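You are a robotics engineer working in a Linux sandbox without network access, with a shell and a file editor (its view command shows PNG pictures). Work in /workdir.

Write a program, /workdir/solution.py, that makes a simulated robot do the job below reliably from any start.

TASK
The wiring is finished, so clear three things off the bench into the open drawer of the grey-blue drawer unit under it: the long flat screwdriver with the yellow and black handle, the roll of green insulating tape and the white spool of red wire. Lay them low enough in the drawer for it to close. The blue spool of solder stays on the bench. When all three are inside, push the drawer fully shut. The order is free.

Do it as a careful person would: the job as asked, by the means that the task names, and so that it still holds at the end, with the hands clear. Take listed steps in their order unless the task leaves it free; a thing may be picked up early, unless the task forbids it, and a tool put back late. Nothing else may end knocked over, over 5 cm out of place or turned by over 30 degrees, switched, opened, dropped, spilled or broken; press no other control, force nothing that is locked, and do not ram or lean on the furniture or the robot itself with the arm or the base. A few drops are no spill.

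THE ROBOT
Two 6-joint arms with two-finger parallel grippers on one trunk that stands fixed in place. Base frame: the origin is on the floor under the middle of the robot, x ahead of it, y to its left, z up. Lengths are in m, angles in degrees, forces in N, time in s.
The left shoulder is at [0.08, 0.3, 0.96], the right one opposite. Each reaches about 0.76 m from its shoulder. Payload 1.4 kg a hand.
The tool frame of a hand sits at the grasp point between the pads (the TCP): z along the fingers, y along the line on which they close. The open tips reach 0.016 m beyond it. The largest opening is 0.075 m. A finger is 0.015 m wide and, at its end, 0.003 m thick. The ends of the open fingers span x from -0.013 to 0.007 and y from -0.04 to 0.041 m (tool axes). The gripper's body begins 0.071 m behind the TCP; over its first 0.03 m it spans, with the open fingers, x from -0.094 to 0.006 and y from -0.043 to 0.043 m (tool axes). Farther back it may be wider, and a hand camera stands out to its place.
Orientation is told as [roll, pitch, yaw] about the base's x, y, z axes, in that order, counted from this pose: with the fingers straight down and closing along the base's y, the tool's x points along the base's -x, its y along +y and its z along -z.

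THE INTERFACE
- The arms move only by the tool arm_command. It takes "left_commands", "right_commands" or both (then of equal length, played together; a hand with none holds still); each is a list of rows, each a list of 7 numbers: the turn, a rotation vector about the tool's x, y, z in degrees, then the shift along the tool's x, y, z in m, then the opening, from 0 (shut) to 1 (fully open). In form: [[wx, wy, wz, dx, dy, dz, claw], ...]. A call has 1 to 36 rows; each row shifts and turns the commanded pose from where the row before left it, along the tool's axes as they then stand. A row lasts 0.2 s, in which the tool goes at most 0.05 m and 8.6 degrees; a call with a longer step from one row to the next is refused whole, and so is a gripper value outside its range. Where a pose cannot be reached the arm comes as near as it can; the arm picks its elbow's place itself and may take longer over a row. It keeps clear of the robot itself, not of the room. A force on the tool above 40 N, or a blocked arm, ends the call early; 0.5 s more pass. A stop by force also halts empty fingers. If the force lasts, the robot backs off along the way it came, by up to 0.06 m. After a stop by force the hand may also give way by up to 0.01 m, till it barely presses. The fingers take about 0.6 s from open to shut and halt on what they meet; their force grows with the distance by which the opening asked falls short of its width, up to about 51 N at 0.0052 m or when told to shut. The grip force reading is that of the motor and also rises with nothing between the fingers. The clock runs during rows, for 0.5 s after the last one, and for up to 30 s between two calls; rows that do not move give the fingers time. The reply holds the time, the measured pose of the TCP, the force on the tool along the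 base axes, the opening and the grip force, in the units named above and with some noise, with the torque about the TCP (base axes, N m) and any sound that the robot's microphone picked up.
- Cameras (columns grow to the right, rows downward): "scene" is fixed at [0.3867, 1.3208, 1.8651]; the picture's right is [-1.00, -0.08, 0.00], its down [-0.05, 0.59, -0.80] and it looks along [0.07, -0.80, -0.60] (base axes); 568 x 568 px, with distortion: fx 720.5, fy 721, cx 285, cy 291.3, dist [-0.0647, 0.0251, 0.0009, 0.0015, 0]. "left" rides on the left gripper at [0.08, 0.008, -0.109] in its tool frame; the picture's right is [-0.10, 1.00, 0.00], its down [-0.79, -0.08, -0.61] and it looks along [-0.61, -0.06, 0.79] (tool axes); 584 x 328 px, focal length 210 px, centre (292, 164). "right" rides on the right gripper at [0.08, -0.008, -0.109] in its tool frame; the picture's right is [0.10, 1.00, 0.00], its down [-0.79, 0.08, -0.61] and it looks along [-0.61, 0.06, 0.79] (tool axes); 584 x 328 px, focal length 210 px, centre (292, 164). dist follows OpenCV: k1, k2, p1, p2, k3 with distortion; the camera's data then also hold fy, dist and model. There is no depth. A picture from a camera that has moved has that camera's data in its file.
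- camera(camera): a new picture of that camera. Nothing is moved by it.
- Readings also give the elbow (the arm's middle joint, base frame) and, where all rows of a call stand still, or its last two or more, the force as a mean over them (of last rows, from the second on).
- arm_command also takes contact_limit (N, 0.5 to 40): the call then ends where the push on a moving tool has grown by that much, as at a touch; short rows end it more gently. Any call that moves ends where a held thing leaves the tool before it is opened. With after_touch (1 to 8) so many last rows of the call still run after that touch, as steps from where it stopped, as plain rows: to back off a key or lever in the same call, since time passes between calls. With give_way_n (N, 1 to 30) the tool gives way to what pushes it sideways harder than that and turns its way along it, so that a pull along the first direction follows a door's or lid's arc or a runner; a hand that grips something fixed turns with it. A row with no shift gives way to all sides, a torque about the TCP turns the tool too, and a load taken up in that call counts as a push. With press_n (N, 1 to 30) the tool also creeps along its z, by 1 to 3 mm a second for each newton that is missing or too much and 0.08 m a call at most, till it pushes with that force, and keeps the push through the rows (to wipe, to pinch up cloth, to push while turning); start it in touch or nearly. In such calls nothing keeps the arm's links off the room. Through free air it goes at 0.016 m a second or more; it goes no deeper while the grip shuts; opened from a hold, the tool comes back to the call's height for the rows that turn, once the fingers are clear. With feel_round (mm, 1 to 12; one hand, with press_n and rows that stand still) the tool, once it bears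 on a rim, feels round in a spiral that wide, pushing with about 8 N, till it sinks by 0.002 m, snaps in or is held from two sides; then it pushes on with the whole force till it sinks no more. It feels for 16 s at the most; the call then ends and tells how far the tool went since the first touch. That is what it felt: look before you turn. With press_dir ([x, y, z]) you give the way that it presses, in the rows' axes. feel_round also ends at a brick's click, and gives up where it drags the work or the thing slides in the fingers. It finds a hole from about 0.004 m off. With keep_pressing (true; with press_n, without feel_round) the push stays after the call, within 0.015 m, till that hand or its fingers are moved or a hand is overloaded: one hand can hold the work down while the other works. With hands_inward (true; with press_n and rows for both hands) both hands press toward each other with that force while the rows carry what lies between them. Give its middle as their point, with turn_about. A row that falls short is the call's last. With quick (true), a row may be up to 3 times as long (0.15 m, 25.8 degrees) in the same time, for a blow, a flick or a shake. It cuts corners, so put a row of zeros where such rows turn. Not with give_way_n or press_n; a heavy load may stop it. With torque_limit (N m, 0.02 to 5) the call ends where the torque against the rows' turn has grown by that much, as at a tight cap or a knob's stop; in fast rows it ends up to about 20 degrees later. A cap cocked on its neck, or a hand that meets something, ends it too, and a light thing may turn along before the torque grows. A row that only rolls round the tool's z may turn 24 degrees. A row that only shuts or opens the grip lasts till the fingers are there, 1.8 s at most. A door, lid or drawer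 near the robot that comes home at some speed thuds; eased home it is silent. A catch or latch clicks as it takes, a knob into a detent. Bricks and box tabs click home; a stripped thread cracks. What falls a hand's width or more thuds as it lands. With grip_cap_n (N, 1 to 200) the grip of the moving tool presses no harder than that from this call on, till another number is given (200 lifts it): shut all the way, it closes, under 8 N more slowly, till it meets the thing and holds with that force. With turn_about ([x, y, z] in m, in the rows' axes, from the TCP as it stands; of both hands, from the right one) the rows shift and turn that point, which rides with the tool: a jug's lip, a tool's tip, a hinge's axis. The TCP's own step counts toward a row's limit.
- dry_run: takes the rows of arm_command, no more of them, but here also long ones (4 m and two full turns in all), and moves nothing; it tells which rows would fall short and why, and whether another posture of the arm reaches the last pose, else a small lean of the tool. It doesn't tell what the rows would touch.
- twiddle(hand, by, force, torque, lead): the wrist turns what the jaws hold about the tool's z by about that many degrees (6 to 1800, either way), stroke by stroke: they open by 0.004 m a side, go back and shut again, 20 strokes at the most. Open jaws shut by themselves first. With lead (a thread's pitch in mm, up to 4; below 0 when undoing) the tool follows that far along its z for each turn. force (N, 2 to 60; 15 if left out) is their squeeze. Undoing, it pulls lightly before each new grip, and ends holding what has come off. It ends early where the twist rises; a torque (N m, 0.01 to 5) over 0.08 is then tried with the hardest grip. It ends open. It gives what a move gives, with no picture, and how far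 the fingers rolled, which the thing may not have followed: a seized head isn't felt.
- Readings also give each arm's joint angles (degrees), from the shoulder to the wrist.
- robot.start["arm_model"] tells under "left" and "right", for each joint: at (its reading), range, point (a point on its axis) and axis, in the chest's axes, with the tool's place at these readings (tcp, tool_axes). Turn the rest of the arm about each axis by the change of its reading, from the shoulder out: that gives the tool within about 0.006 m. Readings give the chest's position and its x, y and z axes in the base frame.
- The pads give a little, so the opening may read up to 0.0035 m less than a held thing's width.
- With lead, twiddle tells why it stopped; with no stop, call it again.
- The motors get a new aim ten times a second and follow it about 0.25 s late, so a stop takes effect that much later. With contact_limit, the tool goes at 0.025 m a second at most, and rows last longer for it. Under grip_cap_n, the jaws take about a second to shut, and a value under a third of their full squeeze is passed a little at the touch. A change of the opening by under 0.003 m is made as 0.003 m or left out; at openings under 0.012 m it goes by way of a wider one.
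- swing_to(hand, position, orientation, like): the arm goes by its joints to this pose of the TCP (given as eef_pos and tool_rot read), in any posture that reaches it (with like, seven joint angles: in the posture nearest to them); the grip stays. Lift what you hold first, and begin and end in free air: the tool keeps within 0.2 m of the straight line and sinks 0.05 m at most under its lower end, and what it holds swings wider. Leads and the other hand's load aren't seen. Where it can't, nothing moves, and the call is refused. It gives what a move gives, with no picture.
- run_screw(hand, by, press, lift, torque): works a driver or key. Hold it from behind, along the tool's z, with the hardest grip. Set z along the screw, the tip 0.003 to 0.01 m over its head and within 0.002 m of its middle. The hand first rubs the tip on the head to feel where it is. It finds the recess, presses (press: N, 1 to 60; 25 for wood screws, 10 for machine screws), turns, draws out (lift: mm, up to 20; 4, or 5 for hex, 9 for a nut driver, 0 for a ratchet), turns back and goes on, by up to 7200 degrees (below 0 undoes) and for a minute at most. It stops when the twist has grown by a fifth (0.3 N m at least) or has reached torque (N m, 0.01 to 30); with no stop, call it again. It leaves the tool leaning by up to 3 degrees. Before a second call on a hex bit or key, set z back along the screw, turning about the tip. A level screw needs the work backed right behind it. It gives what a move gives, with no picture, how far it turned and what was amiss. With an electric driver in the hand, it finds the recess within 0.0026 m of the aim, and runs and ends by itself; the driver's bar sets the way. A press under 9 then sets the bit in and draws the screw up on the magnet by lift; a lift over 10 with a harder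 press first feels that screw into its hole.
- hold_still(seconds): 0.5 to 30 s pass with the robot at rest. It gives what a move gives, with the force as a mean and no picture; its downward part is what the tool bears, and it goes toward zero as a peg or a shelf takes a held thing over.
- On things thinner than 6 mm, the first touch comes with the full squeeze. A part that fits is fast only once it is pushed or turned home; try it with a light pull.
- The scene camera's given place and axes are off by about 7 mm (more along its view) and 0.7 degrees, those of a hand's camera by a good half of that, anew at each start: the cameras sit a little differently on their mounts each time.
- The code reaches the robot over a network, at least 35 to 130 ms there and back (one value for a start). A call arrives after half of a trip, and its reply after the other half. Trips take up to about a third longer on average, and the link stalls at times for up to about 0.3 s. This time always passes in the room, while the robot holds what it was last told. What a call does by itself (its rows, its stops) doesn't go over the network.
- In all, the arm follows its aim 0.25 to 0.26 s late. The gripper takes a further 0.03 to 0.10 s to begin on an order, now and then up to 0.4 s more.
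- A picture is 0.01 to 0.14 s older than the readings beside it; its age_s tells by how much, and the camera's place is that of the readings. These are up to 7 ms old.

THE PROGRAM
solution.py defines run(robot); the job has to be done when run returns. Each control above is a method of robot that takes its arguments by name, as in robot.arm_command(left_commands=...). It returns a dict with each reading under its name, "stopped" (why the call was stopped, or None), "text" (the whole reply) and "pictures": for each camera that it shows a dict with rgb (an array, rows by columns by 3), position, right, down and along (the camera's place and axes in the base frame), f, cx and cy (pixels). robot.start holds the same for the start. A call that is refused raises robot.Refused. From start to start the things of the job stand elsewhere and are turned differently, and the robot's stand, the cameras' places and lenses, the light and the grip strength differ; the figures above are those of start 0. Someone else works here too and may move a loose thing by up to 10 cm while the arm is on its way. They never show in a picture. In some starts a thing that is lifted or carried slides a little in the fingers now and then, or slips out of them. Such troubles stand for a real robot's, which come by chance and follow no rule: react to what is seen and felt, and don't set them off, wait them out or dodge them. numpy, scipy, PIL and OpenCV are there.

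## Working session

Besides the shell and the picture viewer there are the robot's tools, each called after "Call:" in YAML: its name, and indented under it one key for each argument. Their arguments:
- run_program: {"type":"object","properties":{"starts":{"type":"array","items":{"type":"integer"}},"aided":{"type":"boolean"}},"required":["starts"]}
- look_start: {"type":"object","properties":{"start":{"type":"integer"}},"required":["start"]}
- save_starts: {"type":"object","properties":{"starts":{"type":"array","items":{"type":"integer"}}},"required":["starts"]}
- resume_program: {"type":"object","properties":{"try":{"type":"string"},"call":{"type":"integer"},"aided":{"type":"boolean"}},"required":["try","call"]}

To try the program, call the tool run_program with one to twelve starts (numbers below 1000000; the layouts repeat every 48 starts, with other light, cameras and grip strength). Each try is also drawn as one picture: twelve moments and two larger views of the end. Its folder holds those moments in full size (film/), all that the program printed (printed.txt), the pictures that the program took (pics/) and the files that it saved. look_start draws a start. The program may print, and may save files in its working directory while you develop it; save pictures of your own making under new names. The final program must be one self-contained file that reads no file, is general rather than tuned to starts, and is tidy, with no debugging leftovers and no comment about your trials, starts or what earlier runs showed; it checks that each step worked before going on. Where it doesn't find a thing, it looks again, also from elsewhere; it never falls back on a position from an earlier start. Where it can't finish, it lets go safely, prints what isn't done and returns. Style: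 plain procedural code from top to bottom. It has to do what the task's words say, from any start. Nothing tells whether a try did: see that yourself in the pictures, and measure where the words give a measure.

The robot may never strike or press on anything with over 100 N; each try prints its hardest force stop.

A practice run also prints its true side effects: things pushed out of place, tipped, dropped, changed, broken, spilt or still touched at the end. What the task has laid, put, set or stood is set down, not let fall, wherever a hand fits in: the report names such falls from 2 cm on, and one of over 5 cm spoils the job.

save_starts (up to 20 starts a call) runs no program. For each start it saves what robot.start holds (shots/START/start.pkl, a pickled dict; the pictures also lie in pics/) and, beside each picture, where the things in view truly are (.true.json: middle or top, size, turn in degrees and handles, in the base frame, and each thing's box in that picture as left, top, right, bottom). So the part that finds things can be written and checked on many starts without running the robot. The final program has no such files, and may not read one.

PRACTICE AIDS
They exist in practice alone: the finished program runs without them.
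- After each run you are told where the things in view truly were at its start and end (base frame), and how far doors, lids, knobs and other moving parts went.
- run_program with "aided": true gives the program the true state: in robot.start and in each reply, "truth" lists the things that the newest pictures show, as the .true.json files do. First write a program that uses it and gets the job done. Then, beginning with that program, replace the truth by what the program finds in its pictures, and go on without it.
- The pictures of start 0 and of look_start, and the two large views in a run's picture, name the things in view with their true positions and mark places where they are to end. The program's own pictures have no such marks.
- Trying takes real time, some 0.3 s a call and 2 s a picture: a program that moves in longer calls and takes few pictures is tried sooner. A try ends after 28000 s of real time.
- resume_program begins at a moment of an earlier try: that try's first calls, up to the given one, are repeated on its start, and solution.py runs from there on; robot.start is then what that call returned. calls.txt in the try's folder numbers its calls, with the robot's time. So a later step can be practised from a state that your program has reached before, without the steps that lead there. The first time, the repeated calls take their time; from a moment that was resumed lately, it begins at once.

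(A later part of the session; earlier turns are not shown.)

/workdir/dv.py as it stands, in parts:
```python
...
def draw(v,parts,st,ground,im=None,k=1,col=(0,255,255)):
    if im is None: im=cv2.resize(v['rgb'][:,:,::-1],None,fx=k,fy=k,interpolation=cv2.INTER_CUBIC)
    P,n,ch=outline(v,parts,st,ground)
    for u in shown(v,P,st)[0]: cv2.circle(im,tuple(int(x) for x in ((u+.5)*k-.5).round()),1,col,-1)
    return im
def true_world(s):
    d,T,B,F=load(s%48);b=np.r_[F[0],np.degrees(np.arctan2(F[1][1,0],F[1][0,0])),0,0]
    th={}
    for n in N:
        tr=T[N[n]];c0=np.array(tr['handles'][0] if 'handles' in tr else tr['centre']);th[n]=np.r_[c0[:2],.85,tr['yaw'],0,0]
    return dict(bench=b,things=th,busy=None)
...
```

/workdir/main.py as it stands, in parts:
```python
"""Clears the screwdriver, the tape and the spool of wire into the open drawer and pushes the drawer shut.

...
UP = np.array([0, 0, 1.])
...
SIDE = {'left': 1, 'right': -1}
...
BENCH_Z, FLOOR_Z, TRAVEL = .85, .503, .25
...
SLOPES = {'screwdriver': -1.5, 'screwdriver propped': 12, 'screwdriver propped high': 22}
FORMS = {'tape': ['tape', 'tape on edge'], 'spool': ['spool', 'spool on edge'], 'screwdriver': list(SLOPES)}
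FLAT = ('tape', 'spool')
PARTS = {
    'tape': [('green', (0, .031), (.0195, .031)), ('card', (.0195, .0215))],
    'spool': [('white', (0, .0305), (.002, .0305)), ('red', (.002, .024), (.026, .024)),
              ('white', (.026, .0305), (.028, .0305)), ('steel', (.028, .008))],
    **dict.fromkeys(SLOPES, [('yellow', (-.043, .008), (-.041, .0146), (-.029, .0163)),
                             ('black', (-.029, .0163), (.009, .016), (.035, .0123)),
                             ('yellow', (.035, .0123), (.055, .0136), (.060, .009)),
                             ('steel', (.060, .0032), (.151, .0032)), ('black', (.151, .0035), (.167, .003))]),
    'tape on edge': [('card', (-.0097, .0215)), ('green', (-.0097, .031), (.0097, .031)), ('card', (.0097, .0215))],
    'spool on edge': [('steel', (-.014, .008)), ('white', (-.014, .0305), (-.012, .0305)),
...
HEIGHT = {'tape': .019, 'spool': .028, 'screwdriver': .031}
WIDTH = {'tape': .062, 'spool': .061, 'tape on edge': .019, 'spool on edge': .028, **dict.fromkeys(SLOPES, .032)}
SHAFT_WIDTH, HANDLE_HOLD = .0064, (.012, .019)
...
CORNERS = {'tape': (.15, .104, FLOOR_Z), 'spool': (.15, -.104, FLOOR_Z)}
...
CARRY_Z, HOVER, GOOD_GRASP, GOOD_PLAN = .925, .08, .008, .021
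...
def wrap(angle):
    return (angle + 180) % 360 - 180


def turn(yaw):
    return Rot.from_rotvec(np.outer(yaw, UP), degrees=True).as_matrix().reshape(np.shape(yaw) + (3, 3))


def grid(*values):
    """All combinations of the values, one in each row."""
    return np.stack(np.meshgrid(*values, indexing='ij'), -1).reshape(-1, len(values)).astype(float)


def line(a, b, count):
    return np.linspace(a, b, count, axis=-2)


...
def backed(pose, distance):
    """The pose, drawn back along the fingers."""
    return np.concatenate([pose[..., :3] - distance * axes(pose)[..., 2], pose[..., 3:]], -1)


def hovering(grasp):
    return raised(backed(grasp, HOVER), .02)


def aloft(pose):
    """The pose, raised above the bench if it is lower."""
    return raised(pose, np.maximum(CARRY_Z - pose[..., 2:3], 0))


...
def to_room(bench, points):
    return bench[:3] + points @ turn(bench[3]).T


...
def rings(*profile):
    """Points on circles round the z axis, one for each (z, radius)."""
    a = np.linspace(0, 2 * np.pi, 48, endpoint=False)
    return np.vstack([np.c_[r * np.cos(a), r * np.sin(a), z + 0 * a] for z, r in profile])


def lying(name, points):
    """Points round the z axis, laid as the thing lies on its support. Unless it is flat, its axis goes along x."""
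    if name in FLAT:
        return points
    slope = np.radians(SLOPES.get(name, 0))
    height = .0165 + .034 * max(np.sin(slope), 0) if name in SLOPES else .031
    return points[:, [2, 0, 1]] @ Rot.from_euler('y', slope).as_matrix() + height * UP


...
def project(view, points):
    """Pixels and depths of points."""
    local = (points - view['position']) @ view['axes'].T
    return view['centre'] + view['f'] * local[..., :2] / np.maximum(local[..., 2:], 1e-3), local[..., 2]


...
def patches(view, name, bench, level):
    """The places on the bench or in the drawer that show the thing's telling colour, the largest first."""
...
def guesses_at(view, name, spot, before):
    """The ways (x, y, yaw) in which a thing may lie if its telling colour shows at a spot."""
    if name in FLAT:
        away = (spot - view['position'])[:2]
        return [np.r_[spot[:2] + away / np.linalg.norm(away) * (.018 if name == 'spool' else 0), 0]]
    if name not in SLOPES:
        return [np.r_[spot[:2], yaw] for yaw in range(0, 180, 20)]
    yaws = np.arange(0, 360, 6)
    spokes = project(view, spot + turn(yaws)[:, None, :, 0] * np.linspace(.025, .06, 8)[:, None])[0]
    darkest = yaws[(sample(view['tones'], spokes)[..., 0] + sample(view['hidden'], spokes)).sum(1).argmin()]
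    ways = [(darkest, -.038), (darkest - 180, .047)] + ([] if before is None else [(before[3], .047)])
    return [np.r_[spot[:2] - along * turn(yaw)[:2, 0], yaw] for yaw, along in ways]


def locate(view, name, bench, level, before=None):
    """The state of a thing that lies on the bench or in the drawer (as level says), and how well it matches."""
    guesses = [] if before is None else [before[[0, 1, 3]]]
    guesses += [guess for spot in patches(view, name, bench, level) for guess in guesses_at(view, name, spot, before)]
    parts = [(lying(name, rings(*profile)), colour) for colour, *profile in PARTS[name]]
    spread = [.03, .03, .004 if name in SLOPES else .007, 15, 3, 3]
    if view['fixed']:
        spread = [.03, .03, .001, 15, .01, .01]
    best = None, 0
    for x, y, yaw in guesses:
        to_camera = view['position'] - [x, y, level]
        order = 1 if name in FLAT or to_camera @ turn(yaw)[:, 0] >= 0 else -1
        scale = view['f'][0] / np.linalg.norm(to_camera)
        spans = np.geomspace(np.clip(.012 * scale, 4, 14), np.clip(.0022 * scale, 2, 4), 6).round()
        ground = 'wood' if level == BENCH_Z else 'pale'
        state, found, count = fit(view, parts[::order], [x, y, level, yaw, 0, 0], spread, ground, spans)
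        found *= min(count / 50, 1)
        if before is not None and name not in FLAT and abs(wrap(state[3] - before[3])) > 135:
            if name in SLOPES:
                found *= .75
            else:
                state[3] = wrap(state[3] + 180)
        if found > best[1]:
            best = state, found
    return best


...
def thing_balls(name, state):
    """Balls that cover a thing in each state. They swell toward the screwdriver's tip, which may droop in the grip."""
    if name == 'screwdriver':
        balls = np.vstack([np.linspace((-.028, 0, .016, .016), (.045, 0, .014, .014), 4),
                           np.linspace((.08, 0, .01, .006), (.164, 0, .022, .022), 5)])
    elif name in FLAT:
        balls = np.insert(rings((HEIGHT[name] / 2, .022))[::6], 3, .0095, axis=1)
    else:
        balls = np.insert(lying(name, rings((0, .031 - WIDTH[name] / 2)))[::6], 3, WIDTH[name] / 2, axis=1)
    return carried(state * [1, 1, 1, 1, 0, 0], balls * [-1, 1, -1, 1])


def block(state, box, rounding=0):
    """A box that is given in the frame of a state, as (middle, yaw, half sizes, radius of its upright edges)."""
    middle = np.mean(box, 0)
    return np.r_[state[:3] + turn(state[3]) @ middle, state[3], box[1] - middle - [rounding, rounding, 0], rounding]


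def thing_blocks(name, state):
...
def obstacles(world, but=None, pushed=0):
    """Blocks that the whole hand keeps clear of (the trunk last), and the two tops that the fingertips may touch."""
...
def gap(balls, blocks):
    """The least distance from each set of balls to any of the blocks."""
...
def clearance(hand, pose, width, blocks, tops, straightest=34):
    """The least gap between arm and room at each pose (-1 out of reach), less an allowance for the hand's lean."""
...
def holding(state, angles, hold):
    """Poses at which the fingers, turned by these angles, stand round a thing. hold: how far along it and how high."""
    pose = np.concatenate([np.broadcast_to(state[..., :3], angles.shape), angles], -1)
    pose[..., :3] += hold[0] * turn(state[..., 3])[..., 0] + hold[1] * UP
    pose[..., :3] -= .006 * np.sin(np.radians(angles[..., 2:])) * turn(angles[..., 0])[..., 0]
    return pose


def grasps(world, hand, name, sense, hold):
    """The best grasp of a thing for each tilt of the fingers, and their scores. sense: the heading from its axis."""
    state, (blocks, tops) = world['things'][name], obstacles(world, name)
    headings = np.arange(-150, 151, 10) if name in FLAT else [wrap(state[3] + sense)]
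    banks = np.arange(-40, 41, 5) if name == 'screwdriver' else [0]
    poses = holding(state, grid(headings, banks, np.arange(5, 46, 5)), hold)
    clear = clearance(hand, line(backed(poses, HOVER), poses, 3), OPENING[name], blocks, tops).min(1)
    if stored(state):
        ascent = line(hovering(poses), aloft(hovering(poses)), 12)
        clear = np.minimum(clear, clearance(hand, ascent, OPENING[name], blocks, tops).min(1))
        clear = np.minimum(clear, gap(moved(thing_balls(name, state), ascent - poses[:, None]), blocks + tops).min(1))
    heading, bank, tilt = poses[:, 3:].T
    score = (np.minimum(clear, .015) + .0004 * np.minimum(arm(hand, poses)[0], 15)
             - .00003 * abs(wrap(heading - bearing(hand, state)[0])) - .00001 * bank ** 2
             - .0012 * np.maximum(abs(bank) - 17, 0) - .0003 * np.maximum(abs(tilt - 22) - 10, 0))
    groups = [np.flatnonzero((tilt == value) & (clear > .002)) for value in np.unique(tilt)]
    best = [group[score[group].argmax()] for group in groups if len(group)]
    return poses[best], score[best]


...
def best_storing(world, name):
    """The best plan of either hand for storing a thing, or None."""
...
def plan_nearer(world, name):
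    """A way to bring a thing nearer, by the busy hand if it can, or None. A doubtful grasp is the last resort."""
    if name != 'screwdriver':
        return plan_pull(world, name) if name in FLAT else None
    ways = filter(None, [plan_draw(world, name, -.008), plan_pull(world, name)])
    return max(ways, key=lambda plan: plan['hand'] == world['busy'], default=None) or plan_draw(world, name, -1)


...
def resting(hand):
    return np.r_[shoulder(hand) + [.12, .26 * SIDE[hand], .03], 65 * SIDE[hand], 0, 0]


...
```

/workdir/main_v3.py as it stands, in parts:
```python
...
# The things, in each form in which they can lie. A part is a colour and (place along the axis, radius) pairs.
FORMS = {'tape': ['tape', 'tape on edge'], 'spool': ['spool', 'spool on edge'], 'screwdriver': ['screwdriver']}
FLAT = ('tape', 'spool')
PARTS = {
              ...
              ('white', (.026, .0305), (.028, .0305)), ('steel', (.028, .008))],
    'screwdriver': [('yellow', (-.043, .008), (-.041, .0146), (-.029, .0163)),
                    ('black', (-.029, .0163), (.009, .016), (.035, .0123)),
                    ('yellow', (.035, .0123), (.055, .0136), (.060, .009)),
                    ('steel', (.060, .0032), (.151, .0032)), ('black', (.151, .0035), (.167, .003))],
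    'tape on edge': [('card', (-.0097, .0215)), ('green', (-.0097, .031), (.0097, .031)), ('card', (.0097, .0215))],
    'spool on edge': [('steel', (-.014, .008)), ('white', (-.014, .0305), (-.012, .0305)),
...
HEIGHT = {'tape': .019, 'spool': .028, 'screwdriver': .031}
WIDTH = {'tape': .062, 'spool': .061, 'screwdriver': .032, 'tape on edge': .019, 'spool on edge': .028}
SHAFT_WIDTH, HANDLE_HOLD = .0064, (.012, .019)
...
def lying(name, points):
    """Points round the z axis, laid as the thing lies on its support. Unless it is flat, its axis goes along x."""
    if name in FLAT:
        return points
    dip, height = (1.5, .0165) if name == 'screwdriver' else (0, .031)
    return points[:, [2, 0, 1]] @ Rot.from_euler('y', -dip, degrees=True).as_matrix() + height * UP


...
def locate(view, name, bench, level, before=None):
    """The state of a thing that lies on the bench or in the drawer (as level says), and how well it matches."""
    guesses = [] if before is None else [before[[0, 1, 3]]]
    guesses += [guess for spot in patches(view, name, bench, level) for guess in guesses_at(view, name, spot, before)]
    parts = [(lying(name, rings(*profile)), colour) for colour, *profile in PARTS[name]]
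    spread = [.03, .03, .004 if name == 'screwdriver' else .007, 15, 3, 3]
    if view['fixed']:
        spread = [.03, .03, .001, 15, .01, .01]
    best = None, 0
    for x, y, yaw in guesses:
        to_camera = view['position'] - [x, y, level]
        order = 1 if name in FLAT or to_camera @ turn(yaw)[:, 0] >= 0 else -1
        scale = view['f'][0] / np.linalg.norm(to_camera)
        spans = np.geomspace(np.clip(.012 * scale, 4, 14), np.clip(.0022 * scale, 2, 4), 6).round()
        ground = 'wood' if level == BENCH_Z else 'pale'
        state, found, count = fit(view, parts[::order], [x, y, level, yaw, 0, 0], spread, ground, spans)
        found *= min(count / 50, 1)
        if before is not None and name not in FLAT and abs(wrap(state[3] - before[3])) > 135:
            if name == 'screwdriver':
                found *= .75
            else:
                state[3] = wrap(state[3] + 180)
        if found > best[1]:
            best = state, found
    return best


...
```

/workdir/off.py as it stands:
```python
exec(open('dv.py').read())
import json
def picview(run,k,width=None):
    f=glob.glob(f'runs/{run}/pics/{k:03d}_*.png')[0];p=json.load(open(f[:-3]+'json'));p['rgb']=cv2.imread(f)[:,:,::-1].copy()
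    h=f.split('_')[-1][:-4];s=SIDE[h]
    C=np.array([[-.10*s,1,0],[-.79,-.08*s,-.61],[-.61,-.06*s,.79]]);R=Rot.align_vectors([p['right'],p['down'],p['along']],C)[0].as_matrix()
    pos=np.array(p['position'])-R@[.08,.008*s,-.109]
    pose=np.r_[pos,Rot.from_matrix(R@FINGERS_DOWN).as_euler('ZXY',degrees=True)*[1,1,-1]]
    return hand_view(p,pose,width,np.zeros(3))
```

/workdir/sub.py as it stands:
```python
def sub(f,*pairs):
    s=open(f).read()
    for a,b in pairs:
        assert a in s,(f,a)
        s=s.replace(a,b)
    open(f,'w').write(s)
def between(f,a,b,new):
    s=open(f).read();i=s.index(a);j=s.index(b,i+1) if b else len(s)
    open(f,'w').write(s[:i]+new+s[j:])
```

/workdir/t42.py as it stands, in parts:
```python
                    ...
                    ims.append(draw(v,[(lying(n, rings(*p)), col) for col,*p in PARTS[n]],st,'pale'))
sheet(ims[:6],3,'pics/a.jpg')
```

```bash
cd /workdir && cp main.py main_wip.py && python - <<'E'
from sub import *
sub('main.py',("""    spokes = project(view, spot + turn(yaws)[:, None, :, 0] * np.linspace(.025, .06, 8)[:, None])[0]
""","""    to_butt = turn(yaws)[:, None, :, 0] - np.radians(SLOPES[name]) * UP
    spokes = project(view, spot + to_butt * np.linspace(.025, .06, 8)[:, None])[0]
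"""))
E
cat > t50.py <<'E'
exec(open('off.py').read())
np.set_printoptions(suppress=True,precision=3,linewidth=150)
W=true_world(543);ims=[]
T=np.array([.378,.022,.503,112,0,0])
for k in (82,87):
    v=picview('034_start543',k,0);row=[]
    for f in FORMS['screwdriver']:
        P=patches(v,f,W['bench'],FLOOR_Z)
        print(' guesses',[g.round(3).tolist() for s in P for g in guesses_at(v,f,s,None)])
        st,m=locate(v,f,W['bench'],FLOOR_Z)
        print(k,f,round(m,2),st)
        s2,m=locate(v,f,W['bench'],FLOOR_Z,T);print('   from truth',round(m,2),s2)
        parts=[(lying(f, rings(*profile)), colour) for colour, *profile in PARTS[f]]
        row.append(draw(v,parts,s2,'pale',k=2)[:400,100:800])
    ims.append(np.hstack(row))
cv2.imwrite('pics/a.jpg',np.vstack(ims))
E
python t50.py
```

```text
 guesses [[0.376, 0.002, 312.0], [0.382, -0.005, 132.0]]
82 screwdriver 0.32 [  0.391   0.001   0.507 136.449  -0.301  -1.89 ]
   from truth 0.32 [  0.391   0.001   0.507 136.449  -0.301  -1.89 ]
 guesses [[0.378, 0.026, 294.0], [0.382, 0.018, 114.0]]
82 screwdriver propped 0.39 [  0.374  -0.004   0.5   106.292  -6.101  -1.527]
   from truth 0.39 [  0.374  -0.004   0.5   106.292  -6.101  -1.527]
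 guesses [[0.382, 0.028, 300.0], [0.386, 0.02, 120.0]]
82 screwdriver propped high 0.19 [  0.377   0.014   0.501 108.299  -4.65   -1.693]
   from truth 0.48 [  0.374   0.018   0.498 105.764  -1.694  -0.177]
 guesses [[0.381, 0.029, 18.0], [0.39, 0.032, -162.0]]
87 screwdriver 0.52 [   0.368    0.002    0.503 -176.736   -0.461    2.644]
   from truth 0.52 [   0.368    0.002    0.503 -176.736   -0.461    2.644]
 guesses [[0.389, 0.041, 300.0], [0.393, 0.033, 120.0]]
87 screwdriver propped 0.32 [  0.388   0.022   0.503 122.357  -0.483  -0.431]
   from truth 0.33 [  0.367   0.004   0.502 115.875  -3.265  -0.195]
 guesses [[0.389, 0.041, 300.0], [0.393, 0.033, 120.0]]
87 screwdriver propped high 0.64 [  0.368   0.02    0.499 103.475  -0.022   4.185]
   from truth 0.7 [  0.363   0.013   0.499 105.695  -0.146   5.412]
```

View /workdir/pics/a.jpg

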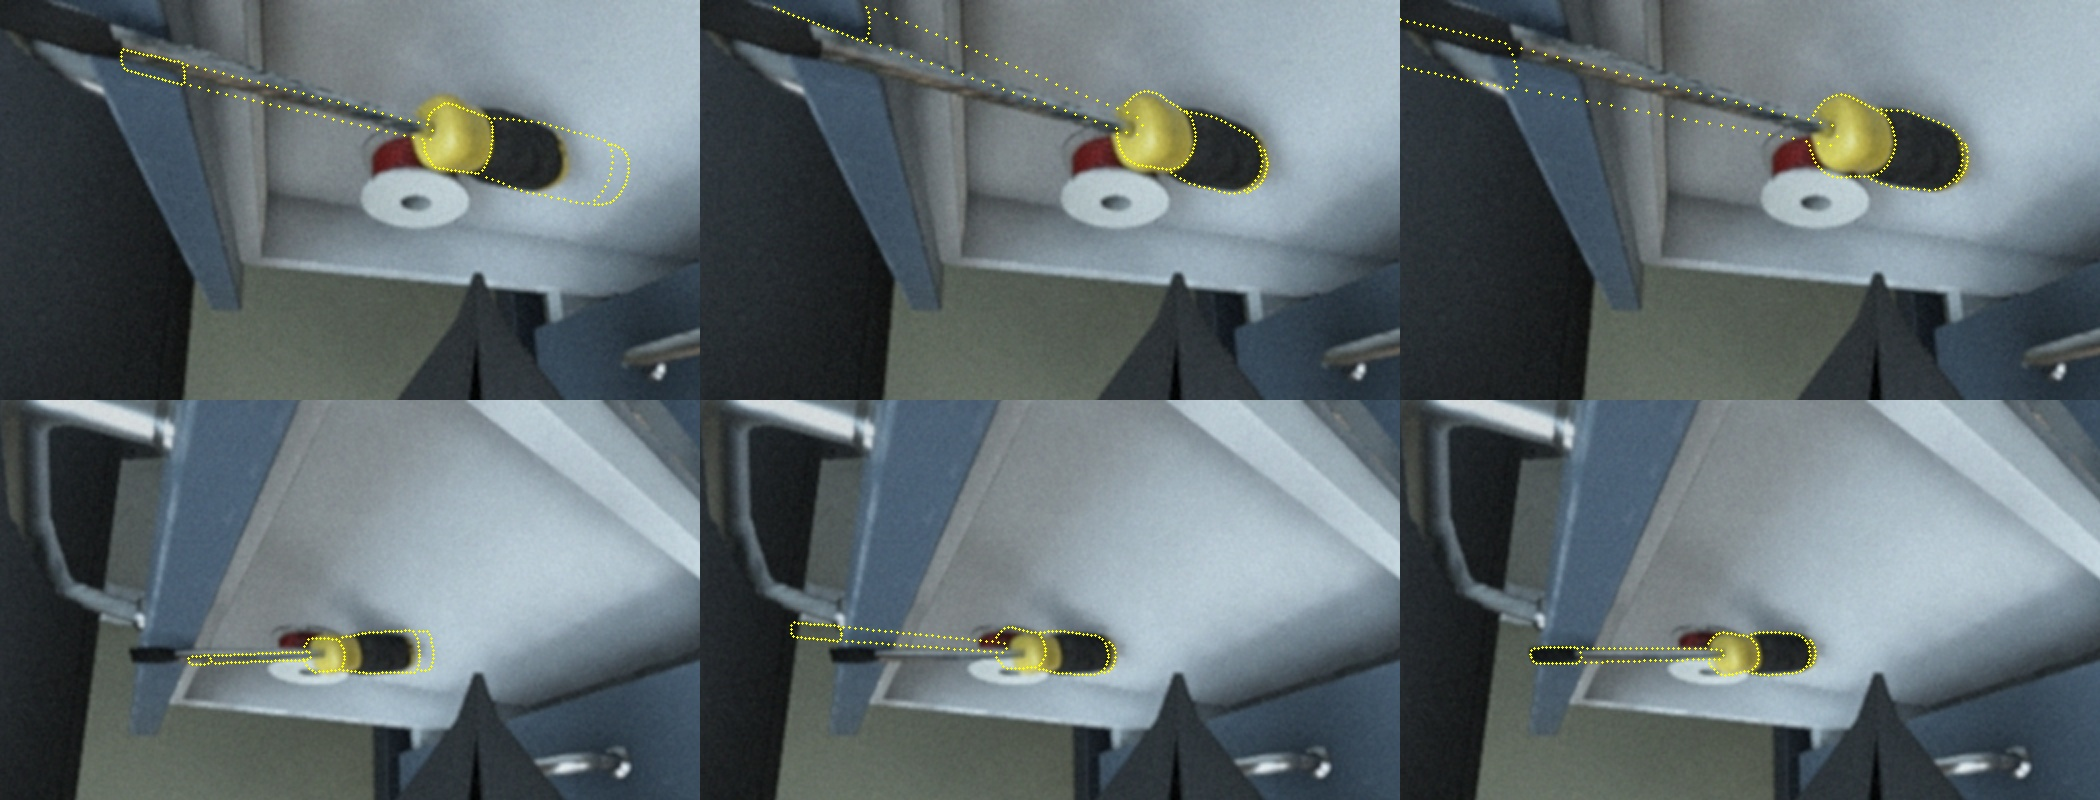

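```bash
cd /workdir && grep -l "FORCED DROP" runs/*/trace.txt | tr '\n' ' '; echo; for f in $(grep -l "FORCED DROP" runs/*/trace.txt); do grep -h "^_DROP" $(dirname $f)/solution.py | head -1; done | uniq -c; echo; grep -c "lay_again" runs/0[23]*/trace.txt | grep -v ":0" | tr '\n' ' '; cat mc2.py
```

```text
runs/020_start144/trace.txt runs/020_start147/trace.txt runs/021_start149/trace.txt runs/021_start151/trace.txt runs/021_start157/trace.txt runs/021_start161/trace.txt runs/021_start163/trace.txt runs/021_start165/trace.txt runs/021_start167/trace.txt runs/021_start168/trace.txt 
      2 _DROP=['tape'];_SPAN=(.8,.99);_SEED=0
      8 _DROP=['spool','screwdriver'];_SPAN=(.7,.99);_SEED=0

runs/020_start144/trace.txt:1 runs/020_start147/trace.txt:1 runs/021_start149/trace.txt:2 runs/021_start151/trace.txt:2 runs/021_start157/trace.txt:2 runs/021_start161/trace.txt:2 runs/021_start163/trace.txt:2 runs/021_start165/trace.txt:1 runs/021_start167/trace.txt:2 runs/021_start168/trace.txt:5 runs/027_start287/trace.txt:1 runs/030_start311/trace.txt:1 runs/032_start343/trace.txt:5 # screwdriver grasp statistics
src=open('mc.py').read().replace('exec(open("dv.py").read())','import sys;exec(open("dv.py").read().replace("main.py",sys.argv[3]))')
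src=src.replace("w['laid'].add(n);","w['laid'].add(n);PL.append((n,p['score'],*to_bench(w['bench'],p['state'][:3])[:2]));BK.append((s,p['grasp'][4],p['grasp'][5],p['way'][3][4],sum(x in('Psc','Wh','Ws') for x in o),' '.join(o))) if n=='screwdriver' else 0;").replace("o.append('W')","o.append('Wh' if p['width']>.02 else 'Ws')")
BK=[];PL=[]
exec(src)
from collections import Counter
print('bank',sorted(Counter(abs(b[1]) for b in BK).items()));print('place bank',sorted(Counter(abs(b[3]) for b in BK).items()));print('moves',sorted(Counter(b[4] for b in BK).items()))
for b in BK:
    if abs(b[1])>20: print(b)
for n in FORMS:
    a=np.array([p[1:] for p in PL if p[0]==n])*1000;print(n,'score',np.percentile(a[:,0],[0,10,50]).round(),'Y',sorted(Counter(a[:,2].round().astype(int).tolist()).items()))
```

```bash
cd /workdir && cat mc.py; for s in 149 151 157 161 163 165 167 168; do echo == $s; grep -n -E "FORCED|lay_again|best_storing screwdriver|see screwdriver.*0\.5(0|03)" runs/021_start$s/trace.txt | awk '/FORCED/{c++} {print}' | cut -c1-170 | grep -v "hand:" | awk '!/see /||n++<2' ; done 2>&1 | head -80
```

```text
# whole-job planning with the real loop and mocked, noisy actions
exec(open("dv.py").read())
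import sys
rng=np.random.default_rng(int(sys.argv[1]));o=[];nudge={}
def disturb(w,n):
    if nudge.pop(n,0):
        for _ in range(50):
            a=rng.uniform(0,360);st=w['things'][n]+level_step(a,rng.uniform(.04,.10))+[0,0,0,rng.uniform(-20,20),0,0]
            B=thing_balls(n,st);x=to_bench(w['bench'],B[:,:3]);c=to_bench(w['bench'],st[:3])
            if gap(B,obstacles(w,n)[0])>.005 and c[0]>.285 and c[1]>-.29 and min(bearing(h,st)[1] for h in SIDE)<.77: w['things'][n]=st;o.append('moved');return True
def take(r,w,n,p):
    w['busy']=p['hand'];return not disturb(w,n)
def store(r,w,n,p):
    w['things'][n]=p['state']+rng.normal(0,1,6)*[.006,.006,0,3,0,0];w['laid'].add(n);o.append(f"S{n[:2]}{p['score']*1000:.0f}")
def pull_nearer(r,w,n,p):
    w['busy']=p['hand']
    if disturb(w,n): return
    x=p['last']-p['first']
    if n=='screwdriver': x=x*min(.5,.04/np.linalg.norm(x))
    w['things'][n]=w['things'][n]+x*rng.uniform(.8,1)+rng.normal(0,1,6)*[.005,.005,0,4,0,0];o.append('P'+n[:2])
def draw_nearer(r,w,n,p):
    if take(r,w,n,p): w['things'][n]=(p['state'] if 'state' in p else w['things'][n]+p['shift'])+rng.normal(0,1,6)*[.005,.005,0,4,0,0];o.append('W')
t0=time.time();cnt=0
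for s in itertools.cycle(range(int(sys.argv[1])%2,48,2)):
    if time.time()-t0>float(sys.argv[2]): break
    w=true_world(s);w.update(aim={h:resting(h) for h in SIDE},laid=set(),impasses=0,pulls=Counter(),misses=Counter());o=[];cnt+=1
    w['bench']=w['bench']+rng.normal(0,1,6)*[.008,.008,0,1,0,0]
    for n in FORMS: w['things'][n]=w['things'][n]+rng.normal(0,1,6)*[.006,.006,0,2,0,0]
    nudge={list(FORMS)[rng.integers(3)]:1}
    inspect=lambda *a:True
    for _ in range(20):
        names=[n for n in w['things'] if n not in w['laid']]
        if not names or w['impasses']: break
        clear_one(None,w,names)
    ok=not names and plan_push(w,SIDE)
    if not ok or len(o)>9 or any(x[0]=='S' and int(x[3:])<12 for x in o): print(s,'ok' if ok else 'STUCK '+str(names),' '.join(o),flush=True)
    if not ok: pickle.dump(w,open(f'stuck_{sys.argv[1]}_{cnt}.pkl','wb'))
print(cnt,'jobs')
== 149
124:  FORCED DROP
160:lay_again spool
229:  FORCED DROP
266:lay_again screwdriver
276:    see screwdriver ([0.391 -0.112 0.506 77 -2 0],0.727) err [3, 2, 3] 4 tilt65
279:    see screwdriver ([0.388 -0.110 0.506 77 -2 0],0.743) err [0, 4, 3] 4 tilt65
== 151
52:  FORCED DROP
91:lay_again spool
203:  FORCED DROP
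244:    see screwdriver ([0.376 -0.035 0.504 290 -2 -1],0.878) err [-6, -3, 1] 1 tilt173
245:    see screwdriver ([0.376 -0.035 0.504 290 -2 -1],0.878) err [-6, -3, 1] 1 tilt173
248:lay_again screwdriver
249:  best_storing screwdriver -> None (0.1s)
== 157
66:  FORCED DROP
108:lay_again screwdriver
109:  best_storing screwdriver -> None (0.1s)
210:  FORCED DROP
246:lay_again spool
== 161
25:  see screwdriver ([0.508 0.029 0.851 279 -0 0],0.897) err [20, -9, 1] 2
58:  FORCED DROP
97:    see screwdriver ([0.372 0.024 0.505 -99 -1 0],0.582) err [3, -18, 2] 2
101:lay_again screwdriver
246:  FORCED DROP
283:lay_again spool
== 163
106:  FORCED DROP
140:    see screwdriver ([0.380 -0.094 0.508 54 3 -3],0.727) err [0, -18, 5] 2 tilt171
141:    see screwdriver ([0.380 -0.094 0.508 54 3 -3],0.727) err [0, -18, 5] 2 tilt171
144:lay_again screwdriver
145:  best_storing screwdriver -> None (0.1s)
208:  FORCED DROP
244:lay_again spool
== 165
110:  FORCED DROP
142:    see screwdriver ([0.426 -0.051 0.503 -78 0 0],0.860) err [2, -16, 0] 1 tilt137
143:    see screwdriver ([0.426 -0.051 0.503 -78 0 0],0.860) err [2, -16, 0] 1 tilt137
146:lay_again screwdriver
147:  best_storing screwdriver -> None (0.1s)
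== 167
92:  FORCED DROP
131:lay_again spool on edge
204:  FORCED DROP
239:    see screwdriver ([0.380 -0.116 0.500 -66 -1 1],0.497) err [3, -5, -3] -9 tilt160
240:    see screwdriver ([0.380 -0.116 0.500 -66 -1 1],0.497) err [3, -5, -3] -9 tilt160
243:lay_again screwdriver
244:  best_storing screwdriver -> None (0.1s)
== 168
50:  FORCED DROP
89:lay_again spool
102:lay_again spool
156:lay_again spool
169:lay_again spool
320:  FORCED DROP
356:    see screwdriver ([0.385 -0.100 0.502 64 0 0],0.901) err [-6, 2, -1] 4 tilt173
357:    see screwdriver ([0.385 -0.100 0.502 64 0 0],0.901) err [-6, 2, -1] 4 tilt173
360:lay_again screwdriver
```

```bash
cd /workdir && cat > slips.py <<'E'
import glob,re
n=0
for f in sorted(glob.glob('runs/*/trace.txt')):
    T=open(f).read().split('\n')
    if any('FORCED' in l for l in T): continue
    n+=1;cur=''
    for i,l in enumerate(T):
        if l.strip().startswith(('store','draw_nearer')): cur=l.strip()[:24]
        if '>>' in l and ('left the' in l or 'slip' in l or 'leaves' in l):
            print(f.split('/')[1],cur,'|',l.strip()[:110],'|',T[i+1].strip()[:70])
print(n,'runs')
E
python slips.py | cut -c1-260; grep -h ">>" runs/*/trace.txt | sed 's/^ *#[0-9]* >> //' | sed 's/[0-9.]\+/N/g' | cut -c1-110 | sort | uniq -c | sort -rn | head -20
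```

```text
013_start1 store screwdriver {score | #52 >> ['stopped in row 8 (left hand): the held thing left the tool; the commanded pose is now the measured on | #52 t69.8 l move [0.595 0.418 0.927 -40 9 29] off [0, 0, 0] [0, 0, 0] 
015_start9 store screwdriver {score | #97 >> ['stopped in row 8 (right hand): the held thing left the tool; the commanded pose is now the measured o | #97 t143.2 r move [0.566 -0.138 0.932 82 -15 24] off [0, 0, 0] [0, 0, 
016_start70 store tape {score:0.038  | #22 >> ['stopped in row 7 (left hand): the held thing left the tool; the commanded pose is now the measured on | #22 t39.5 l move [0.556 0.070 0.935 -21 -0 35] off [0, 0, 0] [0, 0, 0]
016_start70 store spool {score:0.036 | #70 >> ['heard: thud', 'stopped in row 8 (right hand): the held thing left the tool; the commanded pose is now | #70 t114.5 r move [0.476 -0.183 0.921 59 0 34] off [0, 0, 0] [0, 0, 0]
016_start73 store screwdriver {score | #118 >> ['stopped in row 8 (right hand): the held thing left the tool; the commanded pose is now the measured  | #118 t203.7 r move [0.608 -0.219 0.938 75 -21 25] off [0, 0, 0] [0, 0,
017_start108 store tape {score:0.042  | #24 >> ['stopped in row 7 (left hand): the held thing left the tool; the commanded pose is now the measured on | #24 t39.7 l move [0.552 0.299 0.927 1 0 30] off [0, 0, 0] [0, 0, 0] F[
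017_start108 store screwdriver {score | #90 >> ['stopped in row 7 (left hand): the held thing left the tool; the commanded pose is now the measured on | #90 t146.1 l move [0.613 0.025 0.932 -44 15 41] off [0, 0, 0] [0, 0, 0
017_start135 store screwdriver {score | #118 >> ['stopped in row 7 (left hand): the held thing left the tool; the commanded pose is now the measured o | #118 t188.4 l move [0.497 0.056 0.930 1 -1 29] off [0, 0, 0] [0, 0, 0]
019_start70 store spool {score:0.031 | #67 >> ['heard: thud', 'stopped in row 12 (right hand): the held thing left the tool; the commanded pose is no | #67 t112.3 r move [0.406 -0.177 0.922 89 0 40] off [0, 0, 0] [0, 0, 0]
022_start198 store tape {score:0.040  | #28 >> ['stopped in row 7 (left hand): the held thing left the tool; the commanded pose is now the measured on | #28 t49.7 l move [0.296 0.552 0.934 50 0 25] off [0, 0, 0] [0, 0, 0] F
022_start198 store tape {score:0.040  | #40 >> ['stopped in row 6 (left hand): the held thing left the tool; the commanded pose is now the measured on | #40 t64.8 l move [0.291 0.542 0.917 50 0 24] off [0, 0, 0] [0, 0, 0] F
022_start198 store screwdriver {score | #102 >> ['stopped in row 6 (left hand): the held thing left the tool; the commanded pose is now the measured o | #102 t153.0 l move [0.486 0.529 0.917 -37 10 10] off [0, 0, 0] [0, 0, 
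022_start219 store tape {score:0.035  | #56 >> ['stopped in row 7 (left hand): the held thing left the tool; the commanded pose is now the measured on | #56 t95.7 l move [0.591 0.170 0.934 -10 0 29] off [0, 0, 0] [0, 0, 0] 
027_start287 store screwdriver {score | #127 >> ['heard: thud', 'stopped in row 13 (left hand): the held thing left the tool; the commanded pose is no | #127 t209.2 l move [0.414 0.074 0.923 -81 30 20] off [0, 0, 0] [0, 0, 
030_start311 store spool {score:0.030 | #47 >> ['heard: thud', 'stopped in row 15 (right hand): the held thing left the tool; the commanded pose is no | #47 t87.3 r move [0.402 -0.216 0.926 86 -0 40] off [0, 0, 0] [0, 0, 0]
030_start311 store screwdriver {score | #117 >> ['stopped in row 7 (left hand): the held thing left the tool; the commanded pose is now the measured o | #117 t227.2 l move [0.577 0.132 0.931 -44 11 30] off [0, 0, 0] [0, 0, 
031_start339 store spool {score:0.035 | #83 >> ['stopped in row 7 (right hand): the held thing left the tool; the commanded pose is now the measured o | #83 t143.6 r move [0.593 -0.182 0.923 10 -0 30] off [0, 0, 0] [0, 0, 0
94 runs
     90 ['heard: click']
     43 ['stops so far: N']
     20 ['heard: thud']
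     13 ['stopped in row N (left hand): the held thing left the tool; the commanded pose is now the measured one']
     10 ['right hand out of reach, approached as far as the arm can: row N (row N: joint N at its end (N is at the sho
      6 ["right hand out of reach, approached as far as the arm can: row N (row N: the arm can't take that pose from t
      5 ['stopped in row N (right hand): the force on the tool passed its limit at N N (the readings are from after th
      5 ["left hand out of reach, approached as far as the arm can: row N (row N: the arm can't take that pose from th
      4 ['stopped in row N (right hand): the held thing left the tool; the commanded pose is now the measured one']
      4 ['stopped in row N (left hand): the force on the tool passed its limit at N N (the readings are from after the
      4 ["left hand out of reach, approached as far as the arm can: row N (row N: the arm would meet the robot's body;
      3 ['heard: thud', 'stopped in row N (right hand): the held thing left the tool; the commanded pose is now the me
      2 ['left hand out of reach, approached as far as the arm can: row N (row N: joint N at its end (N is at the shou
      2 ['heard: thud, thud']
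      1 ['stops so far: N', 'stopped in row N (left hand): the arm was blocked (hand on something outside); the comman
      1 ['heard: thud', 'stopped in row N (left hand): the held thing left the tool; the commanded pose is now the mea
```

```bash
cd /workdir && cp main_v3.py main.py && python - <<'E'
from sub import *
sub('main.py',
("FORMS = {'tape': ['tape', 'tape on edge'], 'spool': ['spool', 'spool on edge'], 'screwdriver': ['screwdriver']}\n",
 "SLOPES = {'screwdriver': 0, 'screwdriver propped': 12, 'screwdriver propped high': 22}\n"
 "FORMS = {'tape': ['tape', 'tape on edge'], 'spool': ['spool', 'spool on edge'], 'screwdriver': list(SLOPES)}\n"),
("""    'screwdriver': [('yellow', (-.043, .008), (-.041, .0146), (-.029, .0163)),
                    ('black', (-.029, .0163), (.009, .016), (.035, .0123)),
                    ('yellow', (.035, .0123), (.055, .0136), (.060, .009)),
                    ('steel', (.060, .0032), (.151, .0032)), ('black', (.151, .0035), (.167, .003))],
""","""    **dict.fromkeys(SLOPES, [('yellow', (-.043, .008), (-.041, .0146), (-.029, .0163)),
                             ('black', (-.029, .0163), (.009, .016), (.035, .0123)),
                             ('yellow', (.035, .0123), (.055, .0136), (.060, .009)),
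                             ('steel', (.060, .0032), (.151, .0032)), ('black', (.151, .0035), (.167, .003))]),
"""),
("WIDTH = {'tape': .062, 'spool': .061, 'screwdriver': .032, 'tape on edge': .019, 'spool on edge': .028}",
 "WIDTH = {'tape': .062, 'spool': .061, 'tape on edge': .019, 'spool on edge': .028, **dict.fromkeys(SLOPES, .032)}"),
('''def lying(name, points):''','''def propped(name, points):
    """Points of a thing that lies level, tipped up about the screwdriver's butt by the slope of this form."""
    butt = np.array([-.032, 0, .016])
    return (points - butt) @ Rot.from_euler('y', SLOPES.get(name, 0), degrees=True).as_matrix() + butt


def lying(name, points):'''),
("""    dip, height = (1.5, .0165) if name == 'screwdriver' else (0, .031)
    return points[:, [2, 0, 1]] @ Rot.from_euler('y', -dip, degrees=True).as_matrix() + height * UP
""","""    dip, height = (1.5, .0165) if name in SLOPES else (0, .031)
    return propped(name, points[:, [2, 0, 1]] @ Rot.from_euler('y', -dip, degrees=True).as_matrix() + height * UP)
"""),
("""    if name != 'screwdriver':
        return [np.r_[spot[:2], yaw] for""","""    if name not in SLOPES:
        return [np.r_[spot[:2], yaw] for"""),
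("""    spokes = project(view, spot + turn(yaws)[:, None, :, 0] * np.linspace(.025, .06, 8)[:, None])[0]
""","""    to_butt = turn(yaws)[:, None, :, 0] - np.radians(SLOPES[name]) * UP
    spokes = project(view, spot + to_butt * np.linspace(.025, .06, 8)[:, None])[0]
"""),
(".004 if name == 'screwdriver' else .007",".004 if name in SLOPES else .007"),
("""            if name == 'screwdriver':
                found *= .75""","""            if name in SLOPES:
                found *= .75"""),
("""    if name == 'screwdriver':
        balls = np.vstack([np.linspace((-.028, 0, .016, .016), (.045, 0, .014, .014), 4),
                           np.linspace((.08, 0, .01, .006), (.164, 0, .022, .022), 5)])
""","""    if name in SLOPES:
        balls = np.vstack([np.linspace((-.028, 0, .016, .016), (.045, 0, .014, .014), 4),
                           np.linspace((.08, 0, .01, .006), (.164, 0, .022, .022), 5)])
        balls[:, :3] = propped(name, balls[:, :3])
"""),
("""    if name == 'screwdriver':
        return [block(state, ((-.044, -.017, 0), (.06, .017, .032)), .005),
                block(state, ((.06, -.004, 0), (.168, .004, .016)))]
""","""    if name in SLOPES:
        collar, tip = propped(name, np.array([(.06, .017, .032), (.168, .004, .016)]))
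        return [block(state, ((-.044, -.017, 0), collar), .005), block(state, ((.05, -.004, 0), tip))]
"""),
("banks = np.arange(-40, 41, 5) if name == 'screwdriver' else [0]","banks = np.arange(-40, 41, 5) if name in SLOPES else [0]"),
)
E
cat > fallen.py <<'E'
exec(open('dv.py').read())
def fallen_world(rng,s=None):
    """a world with the screwdriver fallen into the drawer"""
    s=int(rng.integers(48)) if s is None else s
    w=true_world(s);w.update(aim={h:resting(h) for h in SIDE},laid=set(),impasses=0,pulls=Counter(),misses=Counter(),retakes=Counter(),layout=s)
    b=w['bench']
    for n in FLAT:
        if rng.random()<.6: w['things'][n]=np.r_[to_room(b,np.array(CORNERS[n])+[*rng.normal(0,.006,2),0]),0,0,0];w['laid'].add(n)
    while True:
        X,Y,a=np.clip(rng.normal(.19,.06),.09,.4),rng.uniform(-.15,.15),rng.uniform(-180,180)
        u=turn(a)[:2,0];P=np.array([X,Y])+np.outer(np.linspace(-.035,.167,60),u)
        ins=(P[:,0]>.07)&(abs(P[:,1])<.1655)
        H=P[:30]
        if not((H[:,0]>.086)&(abs(H[:,1])<.15)).all(): continue
        st=np.r_[to_room(b,np.array([X,Y,FLOOR_Z])),a+b[3],0,0];name='screwdriver'
        if not ins.all():
            if rng.random()<.6: continue
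            d=np.linalg.norm(P-P[0],axis=1);front=(P[:,0]<.057)
            sl=np.degrees(np.arctan(max(.031/d[~ins][0],.057/d[front][0] if front.any() else 0)))
            if sl>28: continue
            name='screwdriver propped' if sl<17 else 'screwdriver propped high'
        others=[p for n in FLAT for p in thing_blocks(n,w['things'][n])]
        if gap(thing_balls(name,st)[:5],others)<0 or (name=='screwdriver' and gap(thing_balls(name,st)*[1,1,1,.2],others)<0): continue
        del w['things']['screwdriver'];w['things'][name]=st;w['desc']=f"L{s} {name} X{X:.2f} Y{Y:.2f} a{a:.0f} in:{sorted(w['laid'])}"
        return w,name
E
cat > t51.py <<'E'
exec(open('fallen.py').read())
rng=np.random.default_rng(0);C=Counter()
def anygrasp(w,name,hold,opening):
    state,(blocks,tops)=w['things'][name],obstacles(w,name);best=-1
    hold=propped(name,np.array([hold[0],0,hold[1]]))[::2]
    for hand in SIDE:
        poses=holding(state,grid([wrap(state[3]),wrap(state[3]+180)],np.arange(-30,31,5),np.arange(-10,46,5)),hold)
        clear=clearance(hand,line(backed(poses,HOVER),poses,3),opening,blocks,tops).min(1)
        clear=np.minimum(clear,clearance(hand,line(hovering(poses),aloft(hovering(poses)),12),opening,blocks,tops).min(1))
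        best=max(best,clear.max())
    return best
for i in range(150):
    w,name=fallen_world(rng)
    st=name=='screwdriver' and best_storing(w,name) is not None
    g=[anygrasp(w,name,h,o) for h,o in [((-.015,.019),.056),(HANDLE_HOLD,.056),((.045,.017),.05),((.09,.011),.036),((.115,.011),.036),((.14,.011),.036)]]
    k=(name,'store' if st else 'handle' if max(g[:3])>.002 else 'shaft' if max(g)>.002 else 'none');C[k]+=1
    if k[1]=='none': print(w['desc'],np.round(g,3))
print(sorted(C.items()))
E
OMP_NUM_THREADS=1 python t51.py
```

```text
L30 screwdriver X0.27 Y-0.05 a-39 in:['spool'] [-0.013 -0.022 -0.043 -1.    -1.    -1.   ]
L42 screwdriver X0.25 Y0.14 a-0 in:['spool', 'tape'] [-0.01  -0.012 -0.033 -0.061 -0.067 -0.067]
L20 screwdriver X0.25 Y-0.07 a14 in:['spool', 'tape'] [-0.013 -0.02  -0.028 -0.064 -1.    -1.   ]
L21 screwdriver X0.23 Y-0.05 a-25 in:['tape'] [-0.013 -0.013 -0.018 -0.045 -1.    -1.   ]
L41 screwdriver X0.26 Y0.03 a125 in:['tape'] [-1.    -0.02  -0.015 -0.005 -0.008 -0.007]
L46 screwdriver X0.25 Y0.05 a-81 in:['spool', 'tape'] [-0.009 -0.011 -0.012 -0.011 -0.011 -0.014]
L45 screwdriver X0.18 Y-0.02 a-4 in:['spool'] [-0.002 -0.011 -0.019 -0.025 -0.035 -0.054]
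L7 screwdriver X0.10 Y0.11 a-91 in:['spool', 'tape'] [-0.006 -0.007 -0.005 -0.002 -0.003 -0.003]
L1 screwdriver X0.23 Y-0.09 a28 in:['spool', 'tape'] [-0.005 -0.013 -0.021 -0.035 -0.058 -0.065]
L11 screwdriver X0.37 Y0.04 a-1 in:[] [-1 -1 -1 -1 -1 -1]
L42 screwdriver X0.21 Y0.06 a25 in:['spool', 'tape'] [-0.007 -0.012 -0.012 -0.028 -0.05  -0.061]
L4 screwdriver X0.21 Y0.08 a-22 in:['spool'] [-0.007 -0.005 -0.014 -1.    -1.    -1.   ]
L29 screwdriver X0.25 Y0.12 a-149 in:['spool', 'tape'] [-0.007 -0.003 -0.    -0.008 -0.006  0.   ]
L28 screwdriver X0.19 Y0.09 a20 in:['spool'] [-0.002 -0.003 -0.002 -0.013 -0.033 -1.   ]
L32 screwdriver X0.21 Y-0.10 a32 in:['tape'] [-0.002 -0.008 -0.014 -0.025 -1.    -1.   ]
L14 screwdriver X0.23 Y-0.03 a-12 in:['spool', 'tape'] [-0.014 -0.017 -0.021 -0.055 -0.067 -0.079]
L39 screwdriver X0.20 Y0.02 a13 in:['tape'] [-0.01  -0.014 -0.019 -0.027 -0.047 -1.   ]
L32 screwdriver X0.31 Y-0.09 a170 in:['tape'] [-0.058 -0.031 -0.009 -0.007 -0.007 -0.002]
L1 screwdriver X0.31 Y0.02 a23 in:['spool', 'tape'] [-0.03  -0.055 -0.07  -0.082 -0.084 -0.087]
L29 screwdriver X0.30 Y-0.06 a3 in:['spool', 'tape'] [-0.023 -0.048 -1.    -1.    -1.    -1.   ]
L17 screwdriver X0.24 Y0.12 a-19 in:['spool'] [-0.005 -0.015 -0.021 -0.056 -0.065 -1.   ]
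L47 screwdriver propped X0.27 Y0.02 a85 in:['tape'] [-0.021 -0.023 -0.024 -0.018 -0.02  -0.022]
L18 screwdriver X0.19 Y-0.00 a-10 in:['spool', 'tape'] [-0.004 -0.016 -0.018 -0.025 -0.04  -0.059]
L39 screwdriver X0.21 Y-0.08 a-17 in:['tape'] [-0.004 -0.006 -0.006 -0.029 -0.053 -0.065]
L23 screwdriver X0.24 Y-0.03 a-0 in:['spool'] [-0.016 -0.018 -0.029 -0.059 -0.078 -1.   ]
L40 screwdriver X0.29 Y0.10 a9 in:['spool', 'tape'] [-0.012 -0.036 -0.068 -1.    -1.    -1.   ]
L27 screwdriver X0.30 Y0.10 a-87 in:['spool', 'tape'] [-0.046 -0.047 -0.046 -0.043 -0.044 -0.045]
L28 screwdriver X0.27 Y-0.04 a85 in:['tape'] [-0.017 -0.02  -0.02  -0.019 -0.021 -0.022]
L44 screwdriver propped X0.32 Y-0.07 a-45 in:['spool', 'tape'] [-0.044 -1.    -1.    -1.    -1.    -1.   ]
L16 screwdriver X0.20 Y0.02 a-27 in:['spool', 'tape'] [-0.007 -0.013 -0.014 -0.025 -0.03  -0.051]
L12 screwdriver X0.26 Y0.08 a-7 in:['spool'] [-0.013 -0.017 -0.038 -1.    -1.    -1.   ]
L26 screwdriver X0.19 Y-0.09 a45 in:['tape'] [ 0.001 -0.005 -0.007 -0.015 -0.02  -0.026]
L37 screwdriver X0.25 Y0.00 a-149 in:['spool', 'tape'] [-0.017 -0.011 -0.012  0.002 -0.009 -0.009]
L21 screwdriver X0.26 Y0.01 a-22 in:['spool'] [-0.015 -0.018 -0.032 -1.    -1.    -1.   ]
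L1 screwdriver X0.24 Y-0.00 a-23 in:[] [-0.013 -0.015 -0.022 -0.057 -0.066 -0.08 ]
L32 screwdriver X0.14 Y-0.14 a19 in:[] [-0.006 -0.004 -0.002 -0.01  -0.013 -0.024]
L25 screwdriver X0.29 Y-0.06 a4 in:['spool', 'tape'] [-0.02  -0.036 -0.064 -1.    -1.    -1.   ]
L12 screwdriver X0.31 Y-0.01 a161 in:['spool', 'tape'] [-0.054 -0.029 -0.019 -0.012 -0.014 -0.003]
L43 screwdriver X0.36 Y-0.04 a120 in:['spool'] [-1.    -1.    -1.    -1.    -1.    -0.028]
L2 screwdriver X0.27 Y0.10 a-56 in:['tape'] [-0.008 -0.023 -0.039 -1.    -1.    -1.   ]
L26 screwdriver X0.20 Y0.09 a-42 in:[] [ 0.    -0.002 -0.013 -0.019 -0.026 -0.038]
L0 screwdriver X0.30 Y0.11 a-116 in:[] [-0.048 -0.036 -0.02  -0.008 -0.005 -0.006]
L36 screwdriver X0.28 Y-0.14 a-1 in:['spool', 'tape'] [-0.012 -0.03  -0.054 -1.    -1.    -1.   ]
L21 screwdriver X0.21 Y0.02 a-27 in:['tape'] [-0.01  -0.013 -0.012 -0.026 -1.    -1.   ]
L15 screwdriver X0.25 Y-0.12 a33 in:['tape'] [-0.006 -0.02  -0.028 -0.059 -0.065 -0.08 ]
L6 screwdriver X0.22 Y-0.01 a24 in:['spool', 'tape'] [-0.013 -0.013 -0.019 -0.035 -0.058 -0.067]
L36 screwdriver X0.19 Y-0.05 a29 in:['spool', 'tape'] [-0.005 -0.013 -0.015 -0.025 -0.03  -1.   ]
L1 screwdriver X0.21 Y-0.04 a5 in:[] [-0.012 -0.013 -0.019 -0.034 -0.054 -0.073]
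L5 screwdriver X0.27 Y0.09 a-85 in:['spool', 'tape'] [-0.014 -0.015 -0.018 -0.014 -0.016 -0.018]
L41 screwdriver X0.31 Y0.11 a161 in:['spool', 'tape'] [-1.    -1.    -0.03  -0.009 -0.009 -0.008]
L31 screwdriver X0.21 Y-0.04 a-26 in:['tape'] [-0.01  -0.013 -0.013 -0.018 -0.041 -0.061]
L47 screwdriver X0.24 Y-0.01 a19 in:['spool', 'tape'] [-0.013 -0.016 -0.024 -0.059 -1.    -1.   ]
L33 screwdriver X0.23 Y0.06 a15 in:[] [-0.015 -0.013 -0.015 -0.051 -1.    -1.   ]
L19 screwdriver propped X0.10 Y0.05 a-102 in:['spool', 'tape'] [-0.003 -0.006 -0.008 -0.009 -0.006 -0.009]
L40 screwdriver X0.29 Y-0.12 a-168 in:['tape'] [-0.04  -0.02  -0.014 -0.008 -0.005 -0.007]
L4 screwdriver X0.24 Y-0.09 a-15 in:['spool', 'tape'] [-0.007 -0.008 -0.025 -1.    -1.    -1.   ]
L11 screwdriver X0.20 Y-0.06 a-12 in:['spool', 'tape'] [-0.008 -0.013 -0.016 -0.019 -0.044 -0.061]
L32 screwdriver X0.24 Y0.05 a-80 in:['spool', 'tape'] [-0.003 -0.005 -0.006 -0.006 -0.009 -0.009]
L45 screwdriver X0.22 Y-0.03 a0 in:[] [-0.015 -0.018 -0.02  -0.045 -0.06  -0.079]
L12 screwdriver X0.26 Y0.03 a10 in:['spool', 'tape'] [-0.018 -0.02  -0.044 -1.    -1.    -1.   ]
L11 screwdriver X0.27 Y0.11 a-25 in:['spool', 'tape'] [-0.02  -0.022 -0.044 -1.    -1.    -1.   ]
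L41 screwdriver X0.27 Y0.10 a-2 in:['spool'] [-0.009 -1.    -1.    -1.    -1.    -1.   ]
L0 screwdriver X0.26 Y-0.14 a177 in:['spool', 'tape'] [-0.013 -0.008 -0.009 -0.009 -0.011 -0.006]
L14 screwdriver X0.25 Y0.08 a-40 in:['spool', 'tape'] [-0.014 -0.017 -0.022 -0.05  -0.065 -0.065]
[(('screwdriver', 'handle'), 23), (('screwdriver', 'none'), 61), (('screwdriver', 'shaft'), 12), (('screwdriver', 'store'), 27), (('screwdriver propped', 'handle'), 15), (('screwdriver propped', 'none'), 3), (('screwdriver propped', 'shaft'), 3), (('screwdriver propped high', 'handle'), 6)]
```

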